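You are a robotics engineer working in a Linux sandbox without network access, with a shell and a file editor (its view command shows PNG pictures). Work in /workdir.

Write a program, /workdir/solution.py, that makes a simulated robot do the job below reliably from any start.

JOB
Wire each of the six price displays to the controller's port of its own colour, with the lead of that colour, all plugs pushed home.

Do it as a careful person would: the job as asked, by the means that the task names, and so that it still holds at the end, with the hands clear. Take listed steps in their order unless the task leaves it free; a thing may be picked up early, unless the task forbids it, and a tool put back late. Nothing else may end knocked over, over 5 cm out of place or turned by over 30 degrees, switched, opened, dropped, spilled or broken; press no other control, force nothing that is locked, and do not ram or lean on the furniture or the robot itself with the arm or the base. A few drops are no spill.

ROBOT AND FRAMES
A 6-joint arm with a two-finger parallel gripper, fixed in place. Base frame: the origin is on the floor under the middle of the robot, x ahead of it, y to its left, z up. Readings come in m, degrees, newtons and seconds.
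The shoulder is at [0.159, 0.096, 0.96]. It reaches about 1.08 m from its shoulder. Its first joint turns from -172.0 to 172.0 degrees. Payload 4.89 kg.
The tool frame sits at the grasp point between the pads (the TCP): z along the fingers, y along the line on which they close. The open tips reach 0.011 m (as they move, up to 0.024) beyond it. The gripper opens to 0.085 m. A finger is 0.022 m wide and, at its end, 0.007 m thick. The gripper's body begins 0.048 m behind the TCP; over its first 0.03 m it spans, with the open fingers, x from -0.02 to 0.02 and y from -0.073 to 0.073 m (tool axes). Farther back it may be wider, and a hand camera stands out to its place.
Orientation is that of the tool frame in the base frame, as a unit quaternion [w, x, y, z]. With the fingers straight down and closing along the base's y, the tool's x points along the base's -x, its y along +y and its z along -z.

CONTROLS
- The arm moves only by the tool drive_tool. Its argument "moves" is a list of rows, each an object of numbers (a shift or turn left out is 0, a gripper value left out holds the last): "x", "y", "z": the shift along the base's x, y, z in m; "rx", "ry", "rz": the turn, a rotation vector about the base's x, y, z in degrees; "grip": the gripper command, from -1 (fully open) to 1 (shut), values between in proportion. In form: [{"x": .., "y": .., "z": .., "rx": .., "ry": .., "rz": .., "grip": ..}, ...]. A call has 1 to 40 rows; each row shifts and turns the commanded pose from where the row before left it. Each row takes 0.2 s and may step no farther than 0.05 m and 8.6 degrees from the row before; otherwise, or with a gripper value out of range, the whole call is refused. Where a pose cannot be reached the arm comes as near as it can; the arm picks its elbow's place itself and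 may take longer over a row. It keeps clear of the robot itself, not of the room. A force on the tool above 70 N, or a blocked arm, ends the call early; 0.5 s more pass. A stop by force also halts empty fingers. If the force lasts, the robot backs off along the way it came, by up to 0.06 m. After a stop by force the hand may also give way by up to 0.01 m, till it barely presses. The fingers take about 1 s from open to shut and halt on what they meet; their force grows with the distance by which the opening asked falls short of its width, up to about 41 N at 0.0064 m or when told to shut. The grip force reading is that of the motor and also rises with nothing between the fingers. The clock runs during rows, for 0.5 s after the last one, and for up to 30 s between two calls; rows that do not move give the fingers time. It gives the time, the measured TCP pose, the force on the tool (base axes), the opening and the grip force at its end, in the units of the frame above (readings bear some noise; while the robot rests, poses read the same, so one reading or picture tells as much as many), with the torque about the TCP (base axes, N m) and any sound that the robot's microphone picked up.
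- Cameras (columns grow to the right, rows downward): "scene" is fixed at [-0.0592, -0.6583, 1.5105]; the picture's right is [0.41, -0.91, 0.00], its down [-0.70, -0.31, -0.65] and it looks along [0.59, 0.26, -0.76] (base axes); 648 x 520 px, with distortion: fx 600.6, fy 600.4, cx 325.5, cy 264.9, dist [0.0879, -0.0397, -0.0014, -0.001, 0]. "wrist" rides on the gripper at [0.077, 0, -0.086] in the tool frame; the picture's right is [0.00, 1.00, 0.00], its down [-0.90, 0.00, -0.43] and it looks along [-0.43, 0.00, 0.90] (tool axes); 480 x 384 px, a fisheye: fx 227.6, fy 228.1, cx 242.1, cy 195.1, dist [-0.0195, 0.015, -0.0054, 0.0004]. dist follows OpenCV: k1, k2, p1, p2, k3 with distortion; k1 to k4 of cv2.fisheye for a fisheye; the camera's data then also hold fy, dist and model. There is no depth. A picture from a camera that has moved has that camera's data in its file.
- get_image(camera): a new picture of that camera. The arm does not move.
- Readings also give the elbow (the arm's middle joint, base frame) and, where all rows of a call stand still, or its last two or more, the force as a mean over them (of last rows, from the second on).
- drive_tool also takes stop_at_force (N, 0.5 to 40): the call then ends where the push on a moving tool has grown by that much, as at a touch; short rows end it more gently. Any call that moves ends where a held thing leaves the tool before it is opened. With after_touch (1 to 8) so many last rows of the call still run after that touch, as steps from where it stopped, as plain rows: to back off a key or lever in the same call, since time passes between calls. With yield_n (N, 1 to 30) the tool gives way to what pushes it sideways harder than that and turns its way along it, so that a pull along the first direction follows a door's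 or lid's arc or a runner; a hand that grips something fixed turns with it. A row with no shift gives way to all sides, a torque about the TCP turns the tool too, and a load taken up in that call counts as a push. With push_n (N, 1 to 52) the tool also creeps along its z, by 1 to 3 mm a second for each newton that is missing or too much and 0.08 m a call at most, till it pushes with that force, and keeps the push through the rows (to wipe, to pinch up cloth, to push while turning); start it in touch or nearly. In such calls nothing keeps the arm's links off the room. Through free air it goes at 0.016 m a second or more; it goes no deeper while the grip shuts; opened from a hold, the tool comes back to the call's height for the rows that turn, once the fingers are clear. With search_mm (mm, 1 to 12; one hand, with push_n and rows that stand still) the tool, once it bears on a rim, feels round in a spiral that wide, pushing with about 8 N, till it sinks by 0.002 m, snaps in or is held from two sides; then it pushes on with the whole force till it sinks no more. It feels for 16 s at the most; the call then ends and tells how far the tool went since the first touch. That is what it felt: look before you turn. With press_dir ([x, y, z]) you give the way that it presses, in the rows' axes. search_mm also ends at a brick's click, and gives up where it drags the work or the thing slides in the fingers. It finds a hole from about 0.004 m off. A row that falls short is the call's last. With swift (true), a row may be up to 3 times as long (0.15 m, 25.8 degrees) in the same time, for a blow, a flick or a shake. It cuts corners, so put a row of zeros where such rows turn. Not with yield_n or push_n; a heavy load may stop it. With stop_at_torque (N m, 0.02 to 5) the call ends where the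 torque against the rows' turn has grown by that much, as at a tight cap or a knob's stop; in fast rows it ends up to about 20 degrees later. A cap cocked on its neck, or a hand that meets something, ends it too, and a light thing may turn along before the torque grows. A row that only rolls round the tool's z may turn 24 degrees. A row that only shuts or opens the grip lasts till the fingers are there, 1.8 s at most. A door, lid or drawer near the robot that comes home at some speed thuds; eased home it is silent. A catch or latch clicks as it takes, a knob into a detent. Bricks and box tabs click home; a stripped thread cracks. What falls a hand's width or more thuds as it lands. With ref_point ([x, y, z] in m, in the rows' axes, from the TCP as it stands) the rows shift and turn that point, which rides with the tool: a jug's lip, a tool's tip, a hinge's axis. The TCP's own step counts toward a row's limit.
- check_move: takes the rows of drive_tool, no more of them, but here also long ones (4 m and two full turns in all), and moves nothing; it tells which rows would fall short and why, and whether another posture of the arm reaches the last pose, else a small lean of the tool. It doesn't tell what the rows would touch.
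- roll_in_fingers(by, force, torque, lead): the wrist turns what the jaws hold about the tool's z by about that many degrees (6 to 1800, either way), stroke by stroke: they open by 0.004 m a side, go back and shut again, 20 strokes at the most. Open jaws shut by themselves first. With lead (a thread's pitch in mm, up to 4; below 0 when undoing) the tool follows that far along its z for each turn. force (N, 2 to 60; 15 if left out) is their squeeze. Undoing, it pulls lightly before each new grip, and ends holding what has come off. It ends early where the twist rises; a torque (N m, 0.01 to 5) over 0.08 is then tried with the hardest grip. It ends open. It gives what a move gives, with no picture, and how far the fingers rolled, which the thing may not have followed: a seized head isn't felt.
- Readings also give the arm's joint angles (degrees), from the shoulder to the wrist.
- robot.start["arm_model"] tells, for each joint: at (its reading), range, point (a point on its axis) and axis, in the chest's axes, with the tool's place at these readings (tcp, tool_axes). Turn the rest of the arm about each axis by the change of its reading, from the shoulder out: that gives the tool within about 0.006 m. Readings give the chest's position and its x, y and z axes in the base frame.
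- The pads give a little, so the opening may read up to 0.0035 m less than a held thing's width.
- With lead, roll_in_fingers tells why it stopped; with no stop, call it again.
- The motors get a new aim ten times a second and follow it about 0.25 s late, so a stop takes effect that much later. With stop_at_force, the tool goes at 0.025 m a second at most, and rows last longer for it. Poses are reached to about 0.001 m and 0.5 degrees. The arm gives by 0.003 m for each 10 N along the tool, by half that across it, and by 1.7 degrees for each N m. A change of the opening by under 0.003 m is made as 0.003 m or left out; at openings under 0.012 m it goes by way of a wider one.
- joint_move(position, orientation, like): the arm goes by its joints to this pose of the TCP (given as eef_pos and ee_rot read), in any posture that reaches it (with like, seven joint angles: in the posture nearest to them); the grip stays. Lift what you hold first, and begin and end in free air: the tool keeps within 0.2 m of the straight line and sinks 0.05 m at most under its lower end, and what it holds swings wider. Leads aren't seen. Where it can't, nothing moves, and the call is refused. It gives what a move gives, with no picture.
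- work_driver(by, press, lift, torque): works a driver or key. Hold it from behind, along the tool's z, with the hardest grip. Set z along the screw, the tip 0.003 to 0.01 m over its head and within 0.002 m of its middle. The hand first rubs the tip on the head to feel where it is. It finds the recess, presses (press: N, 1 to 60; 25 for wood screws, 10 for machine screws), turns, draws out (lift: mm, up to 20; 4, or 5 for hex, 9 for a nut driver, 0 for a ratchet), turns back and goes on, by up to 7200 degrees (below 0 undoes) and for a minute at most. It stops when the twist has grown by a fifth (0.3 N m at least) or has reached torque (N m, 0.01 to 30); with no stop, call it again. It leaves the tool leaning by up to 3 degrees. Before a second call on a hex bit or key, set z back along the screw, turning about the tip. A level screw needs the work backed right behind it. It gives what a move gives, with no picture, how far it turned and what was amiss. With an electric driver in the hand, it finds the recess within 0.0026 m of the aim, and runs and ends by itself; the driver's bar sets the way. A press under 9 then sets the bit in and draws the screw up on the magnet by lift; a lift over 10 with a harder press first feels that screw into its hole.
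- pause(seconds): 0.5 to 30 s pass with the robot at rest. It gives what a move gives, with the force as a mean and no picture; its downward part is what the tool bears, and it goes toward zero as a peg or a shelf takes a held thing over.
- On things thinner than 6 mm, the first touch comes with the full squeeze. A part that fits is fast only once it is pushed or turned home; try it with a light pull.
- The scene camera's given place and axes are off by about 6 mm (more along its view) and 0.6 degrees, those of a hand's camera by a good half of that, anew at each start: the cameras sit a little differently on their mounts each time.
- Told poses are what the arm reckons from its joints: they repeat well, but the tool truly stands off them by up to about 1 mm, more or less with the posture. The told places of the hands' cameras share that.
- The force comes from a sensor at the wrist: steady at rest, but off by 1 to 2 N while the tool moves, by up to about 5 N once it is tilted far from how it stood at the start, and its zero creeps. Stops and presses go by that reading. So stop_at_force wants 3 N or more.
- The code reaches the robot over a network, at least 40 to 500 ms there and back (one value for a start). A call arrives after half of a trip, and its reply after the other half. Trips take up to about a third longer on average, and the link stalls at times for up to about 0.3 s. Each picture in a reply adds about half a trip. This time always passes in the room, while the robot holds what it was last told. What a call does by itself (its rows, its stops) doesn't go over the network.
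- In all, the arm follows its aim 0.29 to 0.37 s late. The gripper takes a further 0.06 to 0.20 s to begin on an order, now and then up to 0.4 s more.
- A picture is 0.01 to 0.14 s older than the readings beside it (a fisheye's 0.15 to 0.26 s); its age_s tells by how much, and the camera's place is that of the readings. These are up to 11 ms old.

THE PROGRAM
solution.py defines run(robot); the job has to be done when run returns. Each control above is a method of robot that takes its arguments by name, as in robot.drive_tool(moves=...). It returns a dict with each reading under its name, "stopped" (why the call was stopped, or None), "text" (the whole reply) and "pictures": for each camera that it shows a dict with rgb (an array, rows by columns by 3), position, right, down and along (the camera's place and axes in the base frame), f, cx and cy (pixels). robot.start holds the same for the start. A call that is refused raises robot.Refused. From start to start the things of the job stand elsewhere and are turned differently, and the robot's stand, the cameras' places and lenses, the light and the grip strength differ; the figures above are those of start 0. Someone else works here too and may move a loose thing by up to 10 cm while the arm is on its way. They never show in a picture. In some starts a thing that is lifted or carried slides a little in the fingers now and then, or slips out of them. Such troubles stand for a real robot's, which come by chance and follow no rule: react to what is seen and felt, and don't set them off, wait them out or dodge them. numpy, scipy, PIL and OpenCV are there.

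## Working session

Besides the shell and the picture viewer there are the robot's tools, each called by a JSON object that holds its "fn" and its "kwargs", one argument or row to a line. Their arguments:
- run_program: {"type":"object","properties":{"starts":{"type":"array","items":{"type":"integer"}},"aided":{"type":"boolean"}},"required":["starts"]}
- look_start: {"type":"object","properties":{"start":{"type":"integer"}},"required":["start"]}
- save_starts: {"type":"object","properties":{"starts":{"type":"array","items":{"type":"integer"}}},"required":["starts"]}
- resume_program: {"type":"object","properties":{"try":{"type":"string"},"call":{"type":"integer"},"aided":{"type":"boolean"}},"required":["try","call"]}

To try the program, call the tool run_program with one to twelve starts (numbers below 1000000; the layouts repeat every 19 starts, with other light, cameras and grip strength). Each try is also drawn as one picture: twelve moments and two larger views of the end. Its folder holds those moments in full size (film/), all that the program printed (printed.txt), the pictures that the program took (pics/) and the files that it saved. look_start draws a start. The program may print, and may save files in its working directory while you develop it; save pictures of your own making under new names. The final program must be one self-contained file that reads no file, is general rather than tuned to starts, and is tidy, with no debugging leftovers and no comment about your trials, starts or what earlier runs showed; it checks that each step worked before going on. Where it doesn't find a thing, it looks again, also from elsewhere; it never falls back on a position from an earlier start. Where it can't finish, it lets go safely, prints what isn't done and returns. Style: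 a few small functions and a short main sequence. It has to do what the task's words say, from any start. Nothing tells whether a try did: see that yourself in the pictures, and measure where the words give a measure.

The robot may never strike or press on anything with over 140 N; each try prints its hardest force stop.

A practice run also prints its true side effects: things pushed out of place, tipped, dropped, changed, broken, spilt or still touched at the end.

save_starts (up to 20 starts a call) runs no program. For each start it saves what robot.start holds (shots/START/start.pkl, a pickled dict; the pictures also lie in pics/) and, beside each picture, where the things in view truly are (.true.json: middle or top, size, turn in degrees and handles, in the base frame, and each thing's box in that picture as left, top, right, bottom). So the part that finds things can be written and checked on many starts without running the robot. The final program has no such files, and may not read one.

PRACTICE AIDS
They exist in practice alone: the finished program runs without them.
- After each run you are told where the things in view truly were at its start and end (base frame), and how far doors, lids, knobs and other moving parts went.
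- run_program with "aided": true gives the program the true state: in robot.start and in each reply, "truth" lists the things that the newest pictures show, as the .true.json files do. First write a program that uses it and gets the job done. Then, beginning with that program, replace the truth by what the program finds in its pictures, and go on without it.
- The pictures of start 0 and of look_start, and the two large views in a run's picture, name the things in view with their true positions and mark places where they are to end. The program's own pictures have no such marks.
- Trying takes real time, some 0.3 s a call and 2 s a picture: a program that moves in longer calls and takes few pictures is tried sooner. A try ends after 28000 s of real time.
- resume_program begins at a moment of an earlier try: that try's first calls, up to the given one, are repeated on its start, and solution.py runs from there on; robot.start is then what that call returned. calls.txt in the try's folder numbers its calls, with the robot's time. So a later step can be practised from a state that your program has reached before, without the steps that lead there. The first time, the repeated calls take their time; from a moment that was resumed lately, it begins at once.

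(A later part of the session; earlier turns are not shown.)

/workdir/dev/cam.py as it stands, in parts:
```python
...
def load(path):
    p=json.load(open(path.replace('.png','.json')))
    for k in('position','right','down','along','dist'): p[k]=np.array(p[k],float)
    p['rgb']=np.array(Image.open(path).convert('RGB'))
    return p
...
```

```bash
cd /workdir; cat dev/see.py 2>/dev/null || cat see.py
```

```text
"""Wires six price displays to their controller, each with the lead of its own colour.

Lengths are in metres and angles in degrees. Once the rail with the displays and the controller
has been measured, everything is reckoned in the rail's frame: the origin lies amid the
controller's ports, x points into the sockets, y to the left and z up.
"""
from dataclasses import dataclass, replace
from functools import cached_property

import cv2
import numpy as np
from scipy.optimize import least_squares, linear_sum_assignment
from scipy.spatial.transform import Rotation

# Colours, as shares of red, green and blue: the table's, and how the leads differ from it.
WOOD = np.array([0.379, 0.343, 0.278])
TINTS = {"red": (0.190, -0.126, -0.064), "orange": (0.137, -0.021, -0.116),
         "yellow": (0.072, 0.068, -0.140), "green": (-0.162, 0.149, 0.013),
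         "blue": (-0.204, -0.045, 0.249), "purple": (-0.055, -0.135, 0.190)}
COLOURS = list(TINTS)

# The rail: where its sockets lie along it, the table under it, and boxes round its parts.
SOCKETS = {"round": np.array([0.298, 0.224, 0.150, -0.150, -0.224, -0.298]),
           "flat": (2.5 - np.arange(6)) * 0.034}
TABLE = -0.0357
RAIL_BOXES = np.array([[(0.0, -0.108, TABLE), (0.066, 0.108, 0.031)],
                       [(0.0, -0.333, TABLE), (0.066, 0.333, 0.021)],
                       [(0.028, 0.115, TABLE), (0.066, 0.333, 0.090)],
                       [(0.028, -0.333, TABLE), (0.066, -0.115, 0.090)]])

# The plugs: a body, the metal pin ahead of it and the cord's sleeve behind it.
WIDTH = {"flat": 0.016, "round": 0.012}
HEIGHT = {"flat": 0.011, "round": 0.012}
HALF_BODY, PIN, SLEEVE, CORD = 0.014, 0.009, 0.009, 0.004

# The hand: the pads' half width and thickness, and how far their tips reach beyond the TCP.
HALF_PAD, PAD, TIP = 0.011, 0.007, 0.024
HAND_DOWN = np.diag([-1.0, 1.0, -1.0])
UP = np.array([0.0, 0.0, 1.0])


# ---------------------------------------------------------------- geometry

def attitude(heading, pitch=0.0, roll=0.0):
    """Axes (ahead, left, up) after a turn, a roll about the heading and a lift of the nose."""
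    return Rotation.from_euler("ZXY", [heading, roll, -pitch], degrees=True).as_matrix()


def angles(axes):
    """The heading, pitch and roll that `attitude` turns into these axes."""
    heading, roll, dip = Rotation.from_matrix(axes).as_euler("ZXY", degrees=True)
    return np.array([heading, -dip, roll])


def wrap(angle):
    return (angle + 180) % 360 - 180


def grid(xs, ys, zs):
    """All points with these coordinates, one to a row."""
    return np.stack(np.meshgrid(xs, ys, zs, indexing="ij"), -1).reshape(-1, 3)


def ring(x, radius, count=12):
    turn = np.arange(count) * 2 * np.pi / count
    return np.c_[np.full(count, x), radius * np.cos(turn), radius * np.sin(turn)]


def hits_box(start, rays, box):
    """Which rays from `start` meet the box (its low and its high corner)."""
    ends = [(corner - start).astype(np.float32) / (rays + 1e-9) for corner in box]
    return np.maximum(np.minimum(*ends).max(-1), 0) < np.maximum(*ends).min(-1)


@dataclass
class Plug:
    colour: str
    kind: str
    pos: np.ndarray
    att: np.ndarray
    misfit: float = 0.0

    @property
    def axes(self):
        return attitude(*self.att)

    def place(self, points):
        return self.pos + np.asarray(points) @ self.axes.T

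    def parts(self):
        """Corner points of the body and of the sleeve."""
        if self.kind == "flat":
            body = grid([-1, 1], [-1, 1], [-1, 1]) * [HALF_BODY, 0.0078, 0.0053]
        else:
            body = np.r_[ring(-HALF_BODY, 0.006), ring(HALF_BODY, 0.006)]
        sleeve = np.r_[ring(-HALF_BODY, 0.004, 8), ring(-HALF_BODY - SLEEVE, 0.0027, 8)]
        return self.place(body), self.place(sleeve)


# ---------------------------------------------------------------- pictures

def colour_maps(rgb):
    """For each pixel and each of the six colours, how surely (0 to 1) the pixel shows it."""
    smooth = cv2.GaussianBlur(rgb.astype(np.float32), (0, 0), 0.7) + 3
    total = smooth.sum(-1, keepdims=True)
    shares = smooth / total
    sample = shares[::4, ::4].reshape(-1, 3)
    wooden = sample[np.linalg.norm(sample - WOOD, axis=1) < 0.04]
    shift = shares - (np.median(wooden, 0) if len(wooden) > 100 else WOOD).astype(np.float32)
    tints = np.array(list(TINTS.values()), np.float32)
    size = np.linalg.norm(tints, axis=1)
    along = shift @ (tints.T / size)
    nearest = along == along.max(-1, keepdims=True)
    return np.clip((along / size - 0.33) / 0.24, 0, 1) * nearest * (total > 75)


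class View:
    """A picture with its camera, placed in the frame (x, y, z, heading) and with its mount's
    error (a shift and a rotation vector, in the camera's axes) put right."""

    def __init__(self, picture, frame=np.zeros(4), mount=np.zeros(6)):
        self.picture = picture
        axes = np.c_[picture["right"], picture["down"], picture["along"]]
        back = attitude(frame[3]).T
        self.pos = back @ (picture["position"] + axes @ mount[:3] - frame[:3])
        self.axes = back @ axes @ Rotation.from_rotvec(mount[3:], degrees=True).as_matrix()
        self.focal = np.array([picture["f"], picture.get("fy", picture["f"])])
        self.centre = np.array([picture["cx"], picture["cy"]])
        self.fisheye = picture.get("model") == "fisheye"
        self.dist = np.array(picture.get("dist", np.zeros(5)), float)
        self.blind = np.zeros(picture["rgb"].shape[:2], np.float32)

    @cached_property
    def colours(self):
        return colour_maps(self.picture["rgb"])

    def project(self, points):
        x, y, z = np.moveaxis((np.asarray(points) - self.pos) @ self.axes, -1, 0)
        k = self.dist
        if self.fisheye:
            r = np.hypot(x, y) + 1e-12
            t = np.arctan2(r, z)
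            scale = t * np.polyval([*k[3::-1], 1], t * t) / r
            u, v = x * scale, y * scale
        else:
            x, y = np.clip(np.array([x, y]) / np.maximum(z, 1e-6), -1.2, 1.2)
            r2 = x * x + y * y
            scale = np.polyval([k[4], k[1], k[0], 1], r2)
            u = x * scale + 2 * k[2] * x * y + k[3] * (r2 + 2 * x * x)
            v = y * scale + 2 * k[3] * x * y + k[2] * (r2 + 2 * y * y)
        return np.stack([u, v], -1) * self.focal + self.centre

    def rays(self, pixels):
        """Unit directions in which these pixels look."""
        lens = np.c_[np.r_[np.diag(self.focal), [[0, 0]]], [*self.centre, 1]]
        undistort = cv2.fisheye.undistortPoints if self.fisheye else cv2.undistortPoints
        flat = undistort(np.asarray(pixels, float).reshape(-1, 1, 2), lens, self.dist)[:, 0]
        rays = np.c_[flat, np.ones(len(flat))] @ self.axes.T
        return rays / np.linalg.norm(rays, axis=1, keepdims=True)

    def sample(self, layer, points, outside=0.0):
        """A layer of the picture at the places where these points (rows by columns) show."""
        pixels = self.project(points).astype(np.float32)
        return cv2.remap(np.ascontiguousarray(layer), pixels, None, cv2.INTER_LINEAR,
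                         borderValue=(outside,) * 4)

    def layers(self, colour):
        """Where this colour shows, and where it would show if it were there."""
        own = self.colours[..., COLOURS.index(colour)]
        return own, (1 - self.blind) * (1 - (self.colours.sum(-1) - own))

    def block(self, boxes, origin=np.zeros(3), axes=np.eye(3)):
        """Marks as blind what these boxes hide, and the lens's dark rim."""
        rows, columns = self.blind.shape
        pixels = np.mgrid[0:columns:2, 0:rows:2].T.reshape(-1, 2) + 0.5
        hidden = np.linalg.norm((pixels - self.centre) / self.focal, axis=1) > 1.0
        rays = (self.rays(pixels) @ axes).astype(np.float32)
        for box in boxes:
            hidden |= hits_box((self.pos - origin) @ axes, rays, box)
        hidden = cv2.resize(hidden.reshape(-1, (columns + 1) // 2).astype(np.float32),
                            (columns, rows))
        self.blind = np.maximum(self.blind, cv2.dilate(hidden, np.ones((3, 3))))


# ---------------------------------------------------------------- finding plugs

def depth_in(view, parts, pixels):
    """How far (in pixels) each pixel lies inside the outline of the convex parts."""
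    depths = []
    for part in parts:
        hull = cv2.convexHull(view.project(part).astype(np.float32))[:, 0].astype(float)
        edges = np.roll(hull, -1, 0) - hull
        inward = edges[:, ::-1] * [-1, 1] / (np.linalg.norm(edges, axis=1, keepdims=True) + 1e-9)
        depths.append((pixels @ inward.T - (hull * inward).sum(1)).min(1))
    return np.max(depths, 0)


def patch(view, plug, margin):
    """The pixels on the plug and round it, the size of a pixel there, and the plug's layers."""
    size = np.linalg.norm(plug.pos - view.pos) / view.focal[0]
    corners = view.project(np.concatenate(plug.parts()))
    limit = np.array(view.blind.shape[::-1]) - 1
    low = np.clip(corners.min(0) - margin / size, 0, limit).astype(int)
    high = np.clip(corners.max(0) + margin / size, 0, limit).astype(int)
    pixels = np.mgrid[low[0]:high[0] + 1, low[1]:high[1] + 1].reshape(2, -1).T
    pixels = pixels[depth_in(view, plug.parts()[:1], pixels) > -margin / size]
    own, seen = (layer[pixels[:, 1], pixels[:, 0]] for layer in view.layers(plug.colour))
    return pixels, size, own, seen


def fit_plug(views, plug, slack):
    """Fits the plug's outline to the views. `slack` tells how far it may be off along its own
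    axes and in heading, pitch and roll. The misfit is a share of the plug's area."""
    slack = np.array(slack, float)
    free = slack > 0
    patches = [(view, *patch(view, plug, 0.005)) for view in views]

    def moved(x):
        change = np.zeros(6)
        change[free] = x * slack[free]
        return replace(plug, pos=plug.place(change[:3]), att=plug.att + change[3:])

    def outlines(x):
        parts = moved(x).parts()
        return [0.5 + 0.5 * np.tanh(1.3 * depth_in(view, parts, pixels))
                for view, pixels, *_ in patches]

    def errors(x):
        return np.concatenate([(inside - own) * seen for inside, (*_, own, seen)
                               in zip(outlines(x), patches)] + [1.5 * x])

    def slopes(x):
        here = errors(x)
        return np.array([(errors(x + step) - here) / 0.02 for step in 0.02 * np.eye(len(x))]).T

    fit = least_squares(errors, np.zeros(free.sum()), slopes, max_nfev=15, xtol=1e-3, ftol=1e-3)
    area = sum(inside.sum() for inside in outlines(fit.x)) + 1
    shown = sum((inside * own * seen).sum()
                for inside, (*_, own, seen) in zip(outlines(fit.x), patches))
    misfit = 2 * fit.cost / (shown + 1) + max(0.0, 0.6 - shown / area)
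    return replace(moved(fit.x), misfit=misfit)


def plug_templates():
    """Weights that pick out a plug with its cord, seen from above at 1 mm a pixel."""
    offsets = grid(np.arange(-32, 33), np.arange(-32, 33), [0])
    templates = []
    for heading in range(0, 360, 10):
        x, y, _ = (offsets @ attitude(heading)).T
        y = abs(y)
        zones = [(0.7, (abs(x) < 13) & (y < 5)), (0.3, (x < -14) & (x > -29) & (y < 1.6)),
                 (-0.4, (abs(x) < 13) & (y > 11) & (y < 15)),
                 (-0.4, (x > 17) & (x < 25) & (y < 6)),
                 (-0.4, (x < -18) & (x > -27) & (y > 5) & (y < 9))]
        weights = sum(weight * zone / zone.sum() for weight, zone in zones)
        templates.append((heading, weights.reshape(65, 65).astype(np.float32)))
    return templates


TEMPLATES = plug_templates()


def find_plugs(view, colour, kinds):
    """The plugs of this colour that lie on the table under the camera, by kind."""
    reach = 0.95 * (view.pos[2] - TABLE)
    xs, ys = (np.arange(at - reach, at + reach, 0.001) for at in view.pos[:2])
    table = grid(xs, ys, [TABLE + 0.006]).reshape(len(xs), len(ys), 3)
    own, seen = view.layers(colour)
    own = view.sample(own * seen, table)
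    scores = np.array([cv2.filter2D(own, -1, weights) for _, weights in TEMPLATES])
    best = scores.max(0)
    found = {}
    for _ in range(4):
        i, j = np.unravel_index(best.argmax(), best.shape)
        if best[i, j] < 0.42:
            break
        cv2.circle(best, (int(j), int(i)), 11, 0, -1)
        att = np.array([TEMPLATES[scores[:, i, j].argmax()][0], 0.0, 0.0])
        fits = [fit_plug([view], Plug(colour, kind, table[i, j], att), (0.005, 0.005, 0, 15, 0, 0))
                for kind in kinds]
        plug = min(fits, key=lambda fit: fit.misfit)
        if plug.misfit < 0.3 and (plug.kind not in found or plug.misfit < found[plug.kind].misfit):
            found[plug.kind] = plug
    return found
```

```bash
cd /workdir; cat dev/cam.py dev/p1.py dev/coarse.py dev/kin.py dev/calib.py
```

```text
import numpy as np, cv2, json, pickle
from PIL import Image
def load(path):
    p=json.load(open(path.replace('.png','.json')))
    for k in('position','right','down','along','dist'): p[k]=np.array(p[k],float)
    p['rgb']=np.array(Image.open(path).convert('RGB'))
    return p
def project(p,X):
    X=np.asarray(X,float)-p['position']
    x,y,z=X@p['right'],X@p['down'],X@p['along']
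    k=p['dist']
    if p['model']=='fisheye':
        r=np.hypot(x,y)+1e-12; t=np.arctan2(r,z); t2=t*t
        s=t*(1+t2*(k[0]+t2*(k[1]+t2*(k[2]+t2*k[3]))))/r
        u,v=x*s,y*s
    else:
        x,y=x/z,y/z; r2=x*x+y*y; s=1+r2*(k[0]+r2*(k[1]+r2*k[4]))
        u=x*s+2*k[2]*x*y+k[3]*(r2+2*x*x); v=y*s+k[2]*(r2+2*y*y)+2*k[3]*x*y
    return np.stack([p['f']*u+p['cx'],p['fy']*v+p['cy']],-1)
def ray(p,uv):
    uv=np.asarray(uv,float).reshape(-1,1,2)
    K=np.array([[p['f'],0,p['cx']],[0,p['fy'],p['cy']],[0,0,1]])
    n=(cv2.fisheye.undistortPoints(uv,K,p['dist']) if p['model']=='fisheye' else cv2.undistortPoints(uv,K,p['dist'])).reshape(-1,2)
    d=n[:,:1]*p['right']+n[:,1:]*p['down']+p['along']
    return d/np.linalg.norm(d,axis=1,keepdims=True)
def onplane(p,uv,z):
    d=ray(p,uv); return p['position']+d*((z-p['position'][2])/d[:,2:])
def warp(p,o,ex,ey,w,h,interp=cv2.INTER_CUBIC):
    j,i=np.meshgrid(np.arange(w),np.arange(h))
    X=np.asarray(o)+j[...,None]*np.asarray(ex)+i[...,None]*np.asarray(ey)
    uv=project(p,X).astype(np.float32)
    return cv2.remap(p['rgb'],uv[...,0],uv[...,1],interp)
import cv2
import numpy as np
from scipy.optimize import least_squares
from scipy.spatial.transform import Rotation

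HUES = {"red": 2, "orange": 26, "yellow": 51, "green": 135, "blue": 219, "purple": 272}
COLOURS = list(HUES)
UP = np.array([0.0, 0.0, 1.0])
DISPLAYS = np.array([-0.298, -0.224, -0.150, 0.150, 0.224, 0.298])
PORTS = (np.arange(6) - 2.5) * 0.034
HAND_DOWN = np.diag([-1.0, 1.0, -1.0])

def attitude(heading, pitch=0.0, roll=0.0):
    return Rotation.from_euler("ZXY", [heading, roll, -pitch], degrees=True).as_matrix()

def wrap(a):
    return (a + 180) % 360 - 180

class Arm:
    def __init__(self, robot):
        self.robot = robot
        self.read(robot.start)
    def read(self, reply):
        self.reply = reply
        self.pos = np.array(reply["eef_pos"], float)
        self.rot = Rotation.from_quat(np.roll(reply["ee_rot"], -1)).as_matrix()
        heading, roll, pitch = Rotation.from_matrix(self.rot @ HAND_DOWN).as_euler("ZXY", degrees=True)
        joints = reply["joint angles"]
        turn = joints[0] - joints[-1]
        self.att = np.array([turn + wrap(heading - turn), -pitch, roll])
    def move(self, pos, att=None, step=0.04, **options):
        att = self.att if att is None else np.array(att, float)
        n = int(max(np.linalg.norm(pos - self.pos) / step, np.linalg.norm(att - self.att) / 7.5)) + 1
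        rows, at, rot = [], self.pos.copy(), self.rot
        for k in np.linspace(0, 1, n + 1)[1:]:
            shift = np.round(self.pos + k * (pos - self.pos) - at, 4)
            goal = attitude(*(self.att + k * (att - self.att))) @ HAND_DOWN
            turn = np.round(Rotation.from_matrix(goal @ rot.T).as_rotvec(degrees=True), 1)
            at, rot = at + shift, Rotation.from_rotvec(turn, degrees=True).as_matrix() @ rot
            rows.append(dict(zip(("x", "y", "z", "rx", "ry", "rz"), map(float, [*shift, *turn]))))
        self.read(self.robot.drive_tool(moves=rows + [{}], **options))
        print('move',np.round((self.pos-pos)*1000,1),np.round(self.att-att,1),self.reply['stopped'],self.reply['joint angles'])
import sys,time; sys.path.insert(0,'dev')
from cam import *
HUES=dict(red=2,orange=26,yellow=51,green=135,blue=219,purple=272)
DISP=np.array([-.298,-.224,-.150,.150,.224,.298]); PORT=(np.arange(6)-2.5)*.034
def labels(rgb):
    hsv=cv2.cvtColor(cv2.GaussianBlur(rgb,(0,0),0.8).astype(np.float32)/255,cv2.COLOR_RGB2HSV)
    d=np.abs((hsv[...,:1]-np.array(list(HUES.values()))+180)%360-180)
    lab=d.argmin(-1)
    ok=(d.min(-1)<22)&(hsv[...,1]>np.array([.45,.55,.52,.35,.45,.3])[lab])&(hsv[...,2]>.15)
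    return np.where(ok,lab,-1)
def find(p,z0=0.776):
    lab=labels(p['rgb']); H,W=lab.shape
    on=np.stack([cv2.GaussianBlur((lab==k).astype(np.float32),(0,0),1.5) for k in range(6)],-1)
    # sample points: (along rail, behind face, above sockets)
    pts=[[(u+a,b,c) for a in(-.02,.02) for b,c in((.015,.02),(0,-.005))] for u in DISP]+[[(u+a,b,c) for a in(-.006,.006) for b,c in((.014,.03),(0,.01))] for u in PORT]
    pts=np.array(pts)
    def score(C):
        f=np.stack([np.cos(C[:,2]),np.sin(C[:,2]),0*C[:,2]],1); r=np.stack([f[:,1],-f[:,0],f[:,2]],1)
        X=np.c_[C[:,:2],C[:,3]][:,None,None]+pts[None,...,:1]*r[:,None,None]+pts[None,...,1:2]*f[:,None,None]+pts[None,...,2:]*[0,0,1]
        uv=np.rint(project(p,X)).astype(int); ins=(uv[...,0]>=0)&(uv[...,0]<W)&(uv[...,1]>=0)&(uv[...,1]<H)
        s=(on[uv[...,1].clip(0,H-1),uv[...,0].clip(0,W-1)]*ins[...,None]).mean(2)
        return s[:,:6].max(1).sum(1)+s[:,6:].max(1).sum(1)
    # seeds: thick blobs
    blobs=[]
    for k in range(6):
        m=cv2.morphologyEx((lab==k).astype(np.uint8),cv2.MORPH_OPEN,np.ones((5,5),np.uint8))
        n,_,st,c=cv2.connectedComponentsWithStats(m)
        for j in 1+np.argsort(-st[1:,4])[:4]:
            X=onplane(p,c[j],z0+.015)[0]
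            if np.hypot(*X[:2])<1.3: blobs.append(X[:2])
    C=[]
    for a in blobs:
        for b in blobs:
            L=np.linalg.norm(b-a)
            if L<.12: continue
            r=(b-a)/L; f=np.array([-r[1],r[0]])
            if f@a<0: continue
            for u in DISP:
                if np.abs(np.r_[DISP,PORT]-u-L).min()<.015: C.append([*(a-u*r-.01*f),np.arctan2(f[1],f[0]),z0])
    C=np.array(C); C=C[np.argsort(-score(C))[:20]]
    rng=np.random.default_rng(0)
    for s in(1,1,.5,.5,.25,.25):
        C=np.r_[C,np.repeat(C,30,0)+rng.normal(size=(30*len(C),4))*[.01,.01,.03,0]*s]
        C=C[np.argsort(-score(C))[:20]]
    return C[0],score(C[:1])[0]
if __name__=='__main__':
    out=[]
    for i in range(19):
        p=load(f'shots/{i}/pics/000_scene.png'); t=time.time()
        c,s=find(p); print(i,np.round(c[:2],3),round(np.degrees(c[2]),1),round(s,1),round(time.time()-t,2)); out.append(c)
    np.save('dev/rails.npy',out)
import numpy as np, pickle
from scipy.spatial.transform import Rotation as Rot
def hand(heading,pitch,roll=0):
    # camera behind
    h,p=np.radians(heading),np.radians(pitch)
    f=np.array([np.cos(h),np.sin(h),0]); up=np.array([0,0,1.])
    z=f*np.sin(p)-up*np.cos(p); x=-f*np.cos(p)-up*np.sin(p)
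    return Rot.from_rotvec(f*np.radians(roll)).as_matrix()@np.c_[x,np.cross(z,x),z]
def stretch(p,R):
    # distance shoulder - joint 4 (max 0.817), height of joint 4, joint 6 angle
    w=np.array(p)-0.242*R[:,2]-[0.06,0,0.96]
    a=np.arctan2(w[1],w[0])-np.arcsin(0.1333/np.hypot(*w[:2]))
    n=np.array([-np.sin(a),np.cos(a),0]); rad=np.array([np.cos(a),np.sin(a),0])
    k=np.cross(n,R[:,2]); k/=np.linalg.norm(k)
    if k@rad>0: k=-k
    j4=w+0.1*k
    return np.hypot(j4@rad,j4[2]),j4[2]+0.96,np.degrees(np.arctan2(k@R[:,1],k@R[:,0]))
if __name__=='__main__':
    import json
    rails=np.load('dev/rails.npy')
    print(stretch([0.405,-0.1627,1.0783],hand(0,0)), 2*0.41*np.cos(np.radians(114.5/2)))
    for i in range(19):
        c=rails[i]; f=np.array([np.cos(c[2]),np.sin(c[2]),0]); r=np.array([f[1],-f[0],0]); h=np.degrees(c[2])
        o=np.array([c[0],c[1],0.795])
        s=f'{i:2d} '
        for u in(-.298,-.224,-.085):
            s+=' | '+' '.join(f'{stretch(o+u*r-0.025*f,hand(h,pp,ro))[0]:.2f}' for pp,ro in((0,0),(15,0),(25,0),(15,25)))
        th=json.load(open(f'shots/{i}/pics/000_scene.true.json'))['things']
        s+=' || '
        for n in('orange flat plug','red flat plug'):
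            t=[t for t in th if t['name']==n][0]
            s+=' | '+' '.join(f"{stretch(np.array(t['centre'])+[0,0,.02],hand(t['yaw']+90,pp))[0]:.2f}" for pp in(0,15,25))
        print(s)
import sys,time,pickle,json; sys.path.insert(0,'dev')
from cam import *
from p1 import *
import coarse
np.set_printoptions(precision=2,suppress=True,linewidth=200)
SOCK=np.r_[DISPLAYS,PORTS]
def adj(p,m):
    q=dict(p); A=np.c_[p['right'],p['down'],p['along']]
    q['position']=p['position']+A@m[:3]; A=A@Rotation.from_rotvec(m[3:6]).as_matrix()
    q['right'],q['down'],q['along']=A.T; return q
def railpt(r,X):
    # X: (right, behind, up)
    X=np.asarray(X,float); return r[:3]+np.stack([X[...,1],-X[...,0],X[...,2]],-1)@attitude(np.degrees(r[3])).T
def holes(p,r,reach):
    out=[]
    V=p['rgb'].astype(np.float32).max(-1)
    res=.00025
    for k,u in enumerate(SOCK):
        c=railpt(r,[u,0,0]); d=c-p['position']; L=np.linalg.norm(d)
        f=attitude(np.degrees(r[3]))[:,0]
        if d@f/L<0.4 or L>0.28: continue
        uv=project(p,c)
        if not(15<uv[1]<222 and np.hypot(*(uv-[p['cx'],p['cy']]))<215) and not (abs(uv[0]-p['cx'])<55 and 15<uv[1]<310): continue
        hw,hh=(.009,.0055) if k>=6 else(.006,.006)
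        a=np.arange(-hw-reach,hw+reach,res); b=np.arange(-hh-reach,hh+reach,res)
        G=np.stack(np.meshgrid(a,b),-1)
        q=project(p,railpt(r,np.stack([u+G[...,0],0*G[...,0],G[...,1]],-1))).astype(np.float32)
        I=cv2.remap(V,q[...,0],q[...,1],cv2.INTER_LINEAR)
        ta=np.arange(-round(hw/res),round(hw/res)+1)*res; tb=np.arange(-round(hh/res),round(hh/res)+1)*res
        A,B=np.meshgrid(ta,tb)
        T=((abs(A)>.0068)|(abs(B)>.003)) if k>=6 else np.hypot(A,B)>.0032
        T=cv2.GaussianBlur(T.astype(np.float32),(0,0),3)
        M=cv2.matchTemplate(I,T,cv2.TM_CCOEFF_NORMED); _,s,_,(j,i)=cv2.minMaxLoc(M)
        if s<0.7: continue
        out.append((k,project(p,railpt(r,[u+a[j+T.shape[1]//2],0,b[i+T.shape[0]//2]])),s))
    return out
def fit(P,r,verbose=False,sockets=False):
    x=np.r_[r,np.zeros(6)]
    for reach in(.006,.004,.002):
        obs=[holes(adj(p,x[4:]),x[:4],reach) for p in P]
        def res(x):
            return np.concatenate([(project(adj(p,x[4:]),railpt(x[:4],[[SOCK[k],0,0] for k,_,_ in o]))-[uv for _,uv,_ in o]).ravel() for p,o in zip(P,obs) if o]+[x[4:]/([.003]*3+[.006]*3)*.3])
        s=least_squares(res,x,loss='soft_l1',f_scale=.4,x_scale=.01); x=s.x
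    C=np.linalg.inv(s.jac.T@s.jac)*s.fun.var()
    if verbose: print('n',[len(o) for o in obs],'rms',s.fun.std().round(2),'sd',np.sqrt(np.diag(C))*1000)
    if sockets:
        for k in range(12):
            O=[(adj(p,x[4:]),uv) for p,o in zip(P,obs) for kk,uv,_ in o if kk==k]
            if len(O)>2:
                t=least_squares(lambda d:np.concatenate([project(p,railpt(x[:4],[SOCK[k]+d[0],d[1],d[2]]))-uv for p,uv in O]),np.zeros(3),x_scale=.001); print('   ',k,len(O),t.x*1000)
    return x
if __name__=='__main__':
  for i in(0,2,3,9,11,15):
    L=pickle.load(open(f'runs/007_start{i}/log.pkl','rb')); P=[l[2] for l in L]
    c,s=coarse.find(P[0]); r=np.array([c[0],c[1],c[3],c[2]])
    t=time.time(); x=fit(P[:10],r,True,i in(0,9))
    print(i,'rail',np.round(x[:3]*1000,1),np.degrees(x[3]).round(2),'mount',x[4:7]*1000,np.degrees(x[7:]),round(time.time()-t,1))
    pos,rot,p=L[-2]; q=adj(p,x[4:])
    im=Image.fromarray(p['rgb']).resize((1920,1536),Image.BICUBIC)
    from PIL import ImageDraw
    D=ImageDraw.Draw(im)
    for sy in(-1,1):
        pts=[(.011,.0425,.011),(.011,.049,.011),(.011,.049,-.0265),(.011,.0425,-.0265),(.011,.0425,.011),(-.011,.0425,.011),(-.011,.0425,-.0265),(.011,.0425,-.0265)]
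        uv=(project(q,pos+(np.array(pts)*[1,sy,1])@rot.T)+.5)*4
        D.line([tuple(v) for v in uv],fill=(255,0,0))
    im.crop((480,880,1500,1300)).save(f'v/f{i}.png'); np.save(f'dev/cal{i}.npy',x)
```

```bash
cd /workdir; cat solution.py; cat dev/t1.py; cat dev/mont.py; python3 -c "
import pickle
s=pickle.load(open('shots/0/start.pkl','rb'))
print(s.keys()); print(s['arm_model']); print({k:v for k,v in s['pictures']['wrist'].items() if k!='rgb'})
"; nproc; ls runs; ls runs/004_start0 runs/004_start0/pics | head -60
```

```text
import cv2
import numpy as np
from scipy.optimize import least_squares
from scipy.spatial.transform import Rotation

HUES = {"red": 2, "orange": 26, "yellow": 51, "green": 135, "blue": 219, "purple": 272}
COLOURS = list(HUES)
UP = np.array([0.0, 0.0, 1.0])
DISPLAYS = np.array([-0.298, -0.224, -0.150, 0.150, 0.224, 0.298])
PORTS = (np.arange(6) - 2.5) * 0.034
HAND_DOWN = np.diag([-1.0, 1.0, -1.0])

def attitude(heading, pitch=0.0, roll=0.0):
    return Rotation.from_euler("ZXY", [heading, roll, -pitch], degrees=True).as_matrix()

def wrap(a):
    return (a + 180) % 360 - 180

class Arm:
    def __init__(self, robot):
        self.robot = robot
        self.read(robot.start)
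    def read(self, reply):
        self.reply = reply
        self.pos = np.array(reply["eef_pos"], float)
        self.rot = Rotation.from_quat(np.roll(reply["ee_rot"], -1)).as_matrix()
        heading, roll, pitch = Rotation.from_matrix(self.rot @ HAND_DOWN).as_euler("ZXY", degrees=True)
        joints = reply["joint angles"]
        turn = joints[0] - joints[-1]
        self.att = np.array([turn + wrap(heading - turn), -pitch, roll])
    def move(self, pos, att=None, step=0.04, **options):
        att = self.att if att is None else np.array(att, float)
        n = int(max(np.linalg.norm(pos - self.pos) / step, np.linalg.norm(att - self.att) / 7.5)) + 1
        rows, at, rot = [], self.pos.copy(), self.rot
        for k in np.linspace(0, 1, n + 1)[1:]:
            shift = np.round(self.pos + k * (pos - self.pos) - at, 4)
            goal = attitude(*(self.att + k * (att - self.att))) @ HAND_DOWN
            turn = np.round(Rotation.from_matrix(goal @ rot.T).as_rotvec(degrees=True), 1)
            at, rot = at + shift, Rotation.from_rotvec(turn, degrees=True).as_matrix() @ rot
            rows.append(dict(zip(("x", "y", "z", "rx", "ry", "rz"), map(float, [*shift, *turn]))))
        self.read(self.robot.drive_tool(moves=rows + [{}], **options))
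        print('move',np.round((self.pos-pos)*1000,1),np.round(self.att-att,1),self.reply['stopped'],self.reply['joint angles'])
def project(p,X):
    X=np.asarray(X,float)-p['position']
    x,y,z=X@p['right'],X@p['down'],X@p['along']
    k=p['dist']
    if p['model']=='fisheye':
        r=np.hypot(x,y)+1e-12; t=np.arctan2(r,z); t2=t*t
        s=t*(1+t2*(k[0]+t2*(k[1]+t2*(k[2]+t2*k[3]))))/r
        u,v=x*s,y*s
    else:
        x,y=x/z,y/z; r2=x*x+y*y; s=1+r2*(k[0]+r2*(k[1]+r2*k[4]))
        u=x*s+2*k[2]*x*y+k[3]*(r2+2*x*x); v=y*s+k[2]*(r2+2*y*y)+2*k[3]*x*y
    return np.stack([p['f']*u+p['cx'],p['fy']*v+p['cy']],-1)
def ray(p,uv):
    uv=np.asarray(uv,float).reshape(-1,1,2)
    K=np.array([[p['f'],0,p['cx']],[0,p['fy'],p['cy']],[0,0,1]])
    n=(cv2.fisheye.undistortPoints(uv,K,p['dist']) if p['model']=='fisheye' else cv2.undistortPoints(uv,K,p['dist'])).reshape(-1,2)
    d=n[:,:1]*p['right']+n[:,1:]*p['down']+p['along']
    return d/np.linalg.norm(d,axis=1,keepdims=True)
def onplane(p,uv,z):
    d=ray(p,uv); return p['position']+d*((z-p['position'][2])/d[:,2:])
def warp(p,o,ex,ey,w,h,interp=cv2.INTER_CUBIC):
    j,i=np.meshgrid(np.arange(w),np.arange(h))
    X=np.asarray(o)+j[...,None]*np.asarray(ex)+i[...,None]*np.asarray(ey)
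    uv=project(p,X).astype(np.float32)
    return cv2.remap(p['rgb'],uv[...,0],uv[...,1],interp)
DISP=np.array([-.298,-.224,-.150,.150,.224,.298]); PORT=(np.arange(6)-2.5)*.034
def labels(rgb):
    hsv=cv2.cvtColor(cv2.GaussianBlur(rgb,(0,0),0.8).astype(np.float32)/255,cv2.COLOR_RGB2HSV)
    d=np.abs((hsv[...,:1]-np.array(list(HUES.values()))+180)%360-180)
    lab=d.argmin(-1)
    ok=(d.min(-1)<22)&(hsv[...,1]>np.array([.45,.55,.52,.35,.45,.3])[lab])&(hsv[...,2]>.15)
    return np.where(ok,lab,-1)
def find(p,z0=0.776):
    lab=labels(p['rgb']); H,W=lab.shape
    on=np.stack([cv2.GaussianBlur((lab==k).astype(np.float32),(0,0),1.5) for k in range(6)],-1)
    # sample points: (along rail, behind face, above sockets)
    pts=[[(u+a,b,c) for a in(-.02,.02) for b,c in((.015,.02),(0,-.005))] for u in DISP]+[[(u+a,b,c) for a in(-.006,.006) for b,c in((.014,.03),(0,.01))] for u in PORT]
    pts=np.array(pts)
    def score(C):
        f=np.stack([np.cos(C[:,2]),np.sin(C[:,2]),0*C[:,2]],1); r=np.stack([f[:,1],-f[:,0],f[:,2]],1)
        X=np.c_[C[:,:2],C[:,3]][:,None,None]+pts[None,...,:1]*r[:,None,None]+pts[None,...,1:2]*f[:,None,None]+pts[None,...,2:]*[0,0,1]
        uv=np.rint(project(p,X)).astype(int); ins=(uv[...,0]>=0)&(uv[...,0]<W)&(uv[...,1]>=0)&(uv[...,1]<H)
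        s=(on[uv[...,1].clip(0,H-1),uv[...,0].clip(0,W-1)]*ins[...,None]).mean(2)
        return s[:,:6].max(1).sum(1)+s[:,6:].max(1).sum(1)
    # seeds: thick blobs
    blobs=[]
    for k in range(6):
        m=cv2.morphologyEx((lab==k).astype(np.uint8),cv2.MORPH_OPEN,np.ones((5,5),np.uint8))
        n,_,st,c=cv2.connectedComponentsWithStats(m)
        for j in 1+np.argsort(-st[1:,4])[:4]:
            X=onplane(p,c[j],z0+.015)[0]
            if np.hypot(*X[:2])<1.3: blobs.append(X[:2])
    C=[]
    for a in blobs:
        for b in blobs:
            L=np.linalg.norm(b-a)
            if L<.12: continue
            r=(b-a)/L; f=np.array([-r[1],r[0]])
            if f@a<0: continue
            for u in DISP:
                if np.abs(np.r_[DISP,PORT]-u-L).min()<.015: C.append([*(a-u*r-.01*f),np.arctan2(f[1],f[0]),z0])
    C=np.array(C); C=C[np.argsort(-score(C))[:20]]
    rng=np.random.default_rng(0)
    for s in(1,1,.5,.5,.25,.25):
        C=np.r_[C,np.repeat(C,30,0)+rng.normal(size=(30*len(C),4))*[.01,.01,.03,0]*s]
        C=C[np.argsort(-score(C))[:20]]
    return C[0],score(C[:1])[0]

def run(robot):
    import pickle
    a=Arm(robot)
    c,s=find(robot.start['pictures']['scene']); h=np.degrees(c[2]); o=np.array([c[0],c[1],c[3]]); B=attitude(h)
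    log=[]
    def view(v,u,z,yaw,pitch,roll):
        a.move(o+B@[v,-u,z],(h+yaw,pitch,roll)); p=robot.get_image(camera='wrist')['pictures']['wrist']; log.append((a.pos,a.rot,p)); return p
    a.move(np.r_[(o+B@[-.1,0,0])[:2],max(a.pos[2],1.0)],(h,10,0))
    p=view(-.09,0,.15,0,10,0)
    c,s=find(p); print(c,s); h=np.degrees(c[2]); o=np.array([c[0],c[1],c[3]]); B=attitude(h)
    for V in [(-.04,0,.07,0,20,0),(-.06,0,.05,0,35,0),(-.05,-.03,.08,45,10,0),(-.05,-.2,.08,0,20,0),(-.04,-.02,.08,0,10,25),(-.04,.02,.08,0,10,-25),(-.05,.2,.08,0,20,0),(-.05,.03,.08,-45,10,0),(-.06,0,.1,0,-15,0),
              (-.04,.22,.17,0,5,0),(-.04,0,.17,0,5,0),(-.04,-.2,.17,0,10,0)]: view(*V)
    pickle.dump(log,open('log.pkl','wb'))
import sys,time,pickle,json; sys.path.insert(0,'dev')
from see import *
from PIL import Image
PAL=np.array([(255,0,0),(255,128,0),(255,255,0),(0,200,0),(0,80,255),(170,0,255)],float)
np.set_printoptions(precision=3,suppress=True,linewidth=200)
ims=[]
for i in(0,2,3,9,11,15):
    L=pickle.load(open(f'runs/007_start{i}/log.pkl','rb')); x=np.load(f'dev/cal{i}.npy')
    frame=np.r_[x[:3],np.degrees(x[3])]; mount=np.r_[x[4:7],np.degrees(x[7:])]
    th={t['name']:t for t in json.load(open(f'shots/{i}/pics/000_scene.true.json'))['things']}
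    B=attitude(frame[3]); out=[]; t=time.time()
    for pos,rot,p in L[-3:]:
        v=View(p,frame,mount); v.block(RAIL_BOXES); v.block([np.array([(-.02,-.075,-.1),(.02,.075,.024)])],B.T@(pos-frame[:3]),B.T@rot)
        im=(v.colours@PAL)*(1-.6*v.blind[...,None])+v.blind[...,None]*60
        for c in COLOURS:
            for k,pl in find_plugs(v,c,['flat','round']).items():
                T=th.get(f'{c} {k} plug'); s=f'{c[0]}{k[0]} {pl.misfit:.2f}'
                if T: s+=f" e{np.linalg.norm((B@pl.pos+frame[:3]-T['centre'])[:2])*1000:.1f}/{wrap(pl.att[0]+frame[3]-T['yaw']-90):.0f}"
                out.append(s)
                for part in pl.parts(): cv2.polylines(im,[cv2.convexHull(v.project(part).astype(np.int32))],True,(255,255,255))
        out.append('||')
        if i in(0,9,15): ims.append(im[:260])
    print(i,round(time.time()-t,1),', '.join(out))
Image.fromarray(np.vstack([np.hstack(ims[k:k+3]) for k in(0,3,6)]).clip(0,255).astype(np.uint8)).save('v/a.png')
import sys
from PIL import Image, ImageDraw
def mont(files,out,cols=3,scale=1.0,crop=None):
    ims=[Image.open(f).convert('RGB') for f in files]
    if crop: ims=[im.crop(crop) for im in ims]
    W,H=[int(v*scale) for v in ims[0].size]
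    o=Image.new('RGB',(W*cols,H*((len(ims)+cols-1)//cols)))
    for k,im in enumerate(ims):
        im=im.resize((W,H),Image.BICUBIC); ImageDraw.Draw(im).text((2,2),files[k].split('/')[-1],fill=(255,0,255))
        o.paste(im,((k%cols)*W,(k//cols)*H))
    o.save(out)
if __name__=='__main__':
    mont(sys.argv[4:],sys.argv[1],int(sys.argv[2]),float(sys.argv[3]))
dict_keys(['stopped', 'text', 't', 'eef_pos', 'ee_rot', 'force', 'ft_torque', 'opening', 'finger_force', 'joint angles', 'elbow', 'chest position', 'chest axes', 'pictures', 'arm_model'])
{'at': [-45.81, -18.16, 0.0, 114.52, 96.35, 90.05, -45.84], 'range': [[-170.0, 170.0], [-95.0, 112.0], [0.0, 0.0], [2.0, 164.0], [-66.0, 273.0], [-170.0, 170.0], [-175.0, 175.0]], 'point': [[0.06, 0.0, 0.0], [0.159, 0.0962, 0.0], [0.159, 0.0962, 0.0], [-0.0273, 0.0999, 0.4038], [0.2442, -0.1795, 0.3604], [0.3353, -0.091, 0.3604], [0.4049, -0.1627, 0.2604]], 'axis': [[0.0, 0.0, 1.0], [0.7171, 0.697, 0.0], [0.0, 0.0, 0.0], [0.7171, 0.697, 0.0], [-0.7171, -0.697, 0.0], [-0.697, 0.7171, 0.0001], [-0.0007, -0.0006, -1.0]], 'slides': [False, False, False, False, False, False, False], 'tcp': [0.4048, -0.1628, 0.1184], 'tool_axes': [[-1.0, -0.0005, 0.0007], [-0.0005, 1.0, -0.0006], [-0.0007, -0.0006, -1.0]]}
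{'position': array([ 0.3273, -0.1629,  1.164 ]), 'right': array([ 9.0e-04,  1.0e+00, -1.1e-03]), 'down': array([ 9.034e-01, -3.000e-04,  4.288e-01]), 'along': array([ 0.4288, -0.0013, -0.9034]), 'f': 227.6, 'cx': 242.1, 'cy': 195.1, 'fy': 228.1, 'dist': array([-0.0195,  0.015 , -0.0054,  0.0004]), 'model': 'fisheye', 'age_s': 0.192}
2
002_start1
003_start0
004_start0
005_start0
006_start0
007_start0
007_start11
007_start15
007_start2
007_start3
007_start9
runs/004_start0:
calls.txt
film
film.png
pics
printed.txt
solution.py

runs/004_start0/pics:
000_scene.json
000_scene.png
000_wrist.json
000_wrist.png
002_wrist.json
002_wrist.png
005_wrist.json
005_wrist.png
007_wrist.json
007_wrist.png
011_wrist.json
011_wrist.png
013_wrist.json
013_wrist.png
017_wrist.json
017_wrist.png
019_wrist.json
019_wrist.png
021_wrist.json
021_wrist.png
024_wrist.json
024_wrist.png
026_wrist.json
026_wrist.png
028_wrist.json
028_wrist.png
031_wrist.json
031_wrist.png
033_wrist.json
033_wrist.png
035_wrist.json
035_wrist.png
038_wrist.json
038_wrist.png
039_scene.json
039_scene.png
041_wrist.json
041_wrist.png
042_scene.json
042_scene.png
044_wrist.json
044_wrist.png
045_scene.json
045_scene.png
047_wrist.json
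047_wrist.png
048_scene.json
048_scene.png
050_wrist.json
050_wrist.png
051_scene.json
```

View /workdir/start0/pics/000_scene.png

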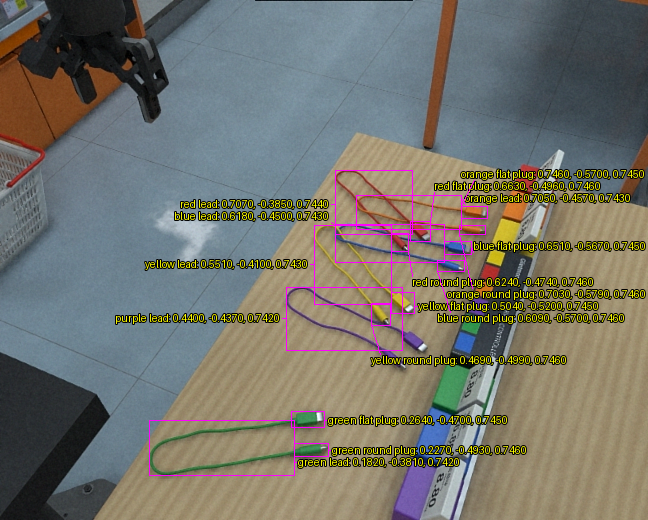

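```bash
cd /workdir; python3 - <<'E'
import pickle,numpy as np
from PIL import Image
rows=[]
for i in (0,9):
    L=pickle.load(open(f'runs/007_start{i}/log.pkl','rb'))
    rows.append(np.hstack([l[2]['rgb'] for l in L[-3:]]))
Image.fromarray(np.vstack(rows)).save('v/a.png')
E
python3 dev/mont.py v/b.png 3 1 runs/004_start0/pics/0{33,35,38,41,44,47}_wrist.png; cat runs/004_start0/calls.txt | head -60
```

```text
1 3.4 s drive_tool
2 3.8 s get_image
3 5.7 s drive_tool
4 6.0 s get_image
5 7.7 s drive_tool
6 8.0 s get_image
7 10.1 s drive_tool
8 11.5 s drive_tool
9 11.8 s get_image
10 14.2 s drive_tool
11 14.5 s get_image
12 16.0 s drive_tool
13 18.0 s drive_tool
14 18.3 s get_image
15 20.4 s drive_tool
16 20.7 s get_image
17 22.6 s drive_tool
18 22.9 s get_image
19 24.8 s drive_tool
20 25.1 s get_image
21 27.0 s drive_tool
22 27.4 s get_image
23 29.3 s drive_tool
24 29.6 s get_image
25 31.7 s drive_tool
26 32.0 s get_image
27 33.5 s drive_tool
28 33.8 s get_image
29 35.9 s drive_tool
30 36.2 s get_image
31 38.5 s drive_tool
32 38.9 s get_image
33 39.3 s get_image
34 41.5 s drive_tool
35 41.8 s get_image
36 42.2 s get_image
37 45.7 s drive_tool
38 46.0 s get_image
39 46.5 s get_image
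40 48.6 s drive_tool
41 48.9 s get_image
42 49.4 s get_image
43 50.9 s drive_tool
44 51.2 s get_image
45 51.6 s get_image
```

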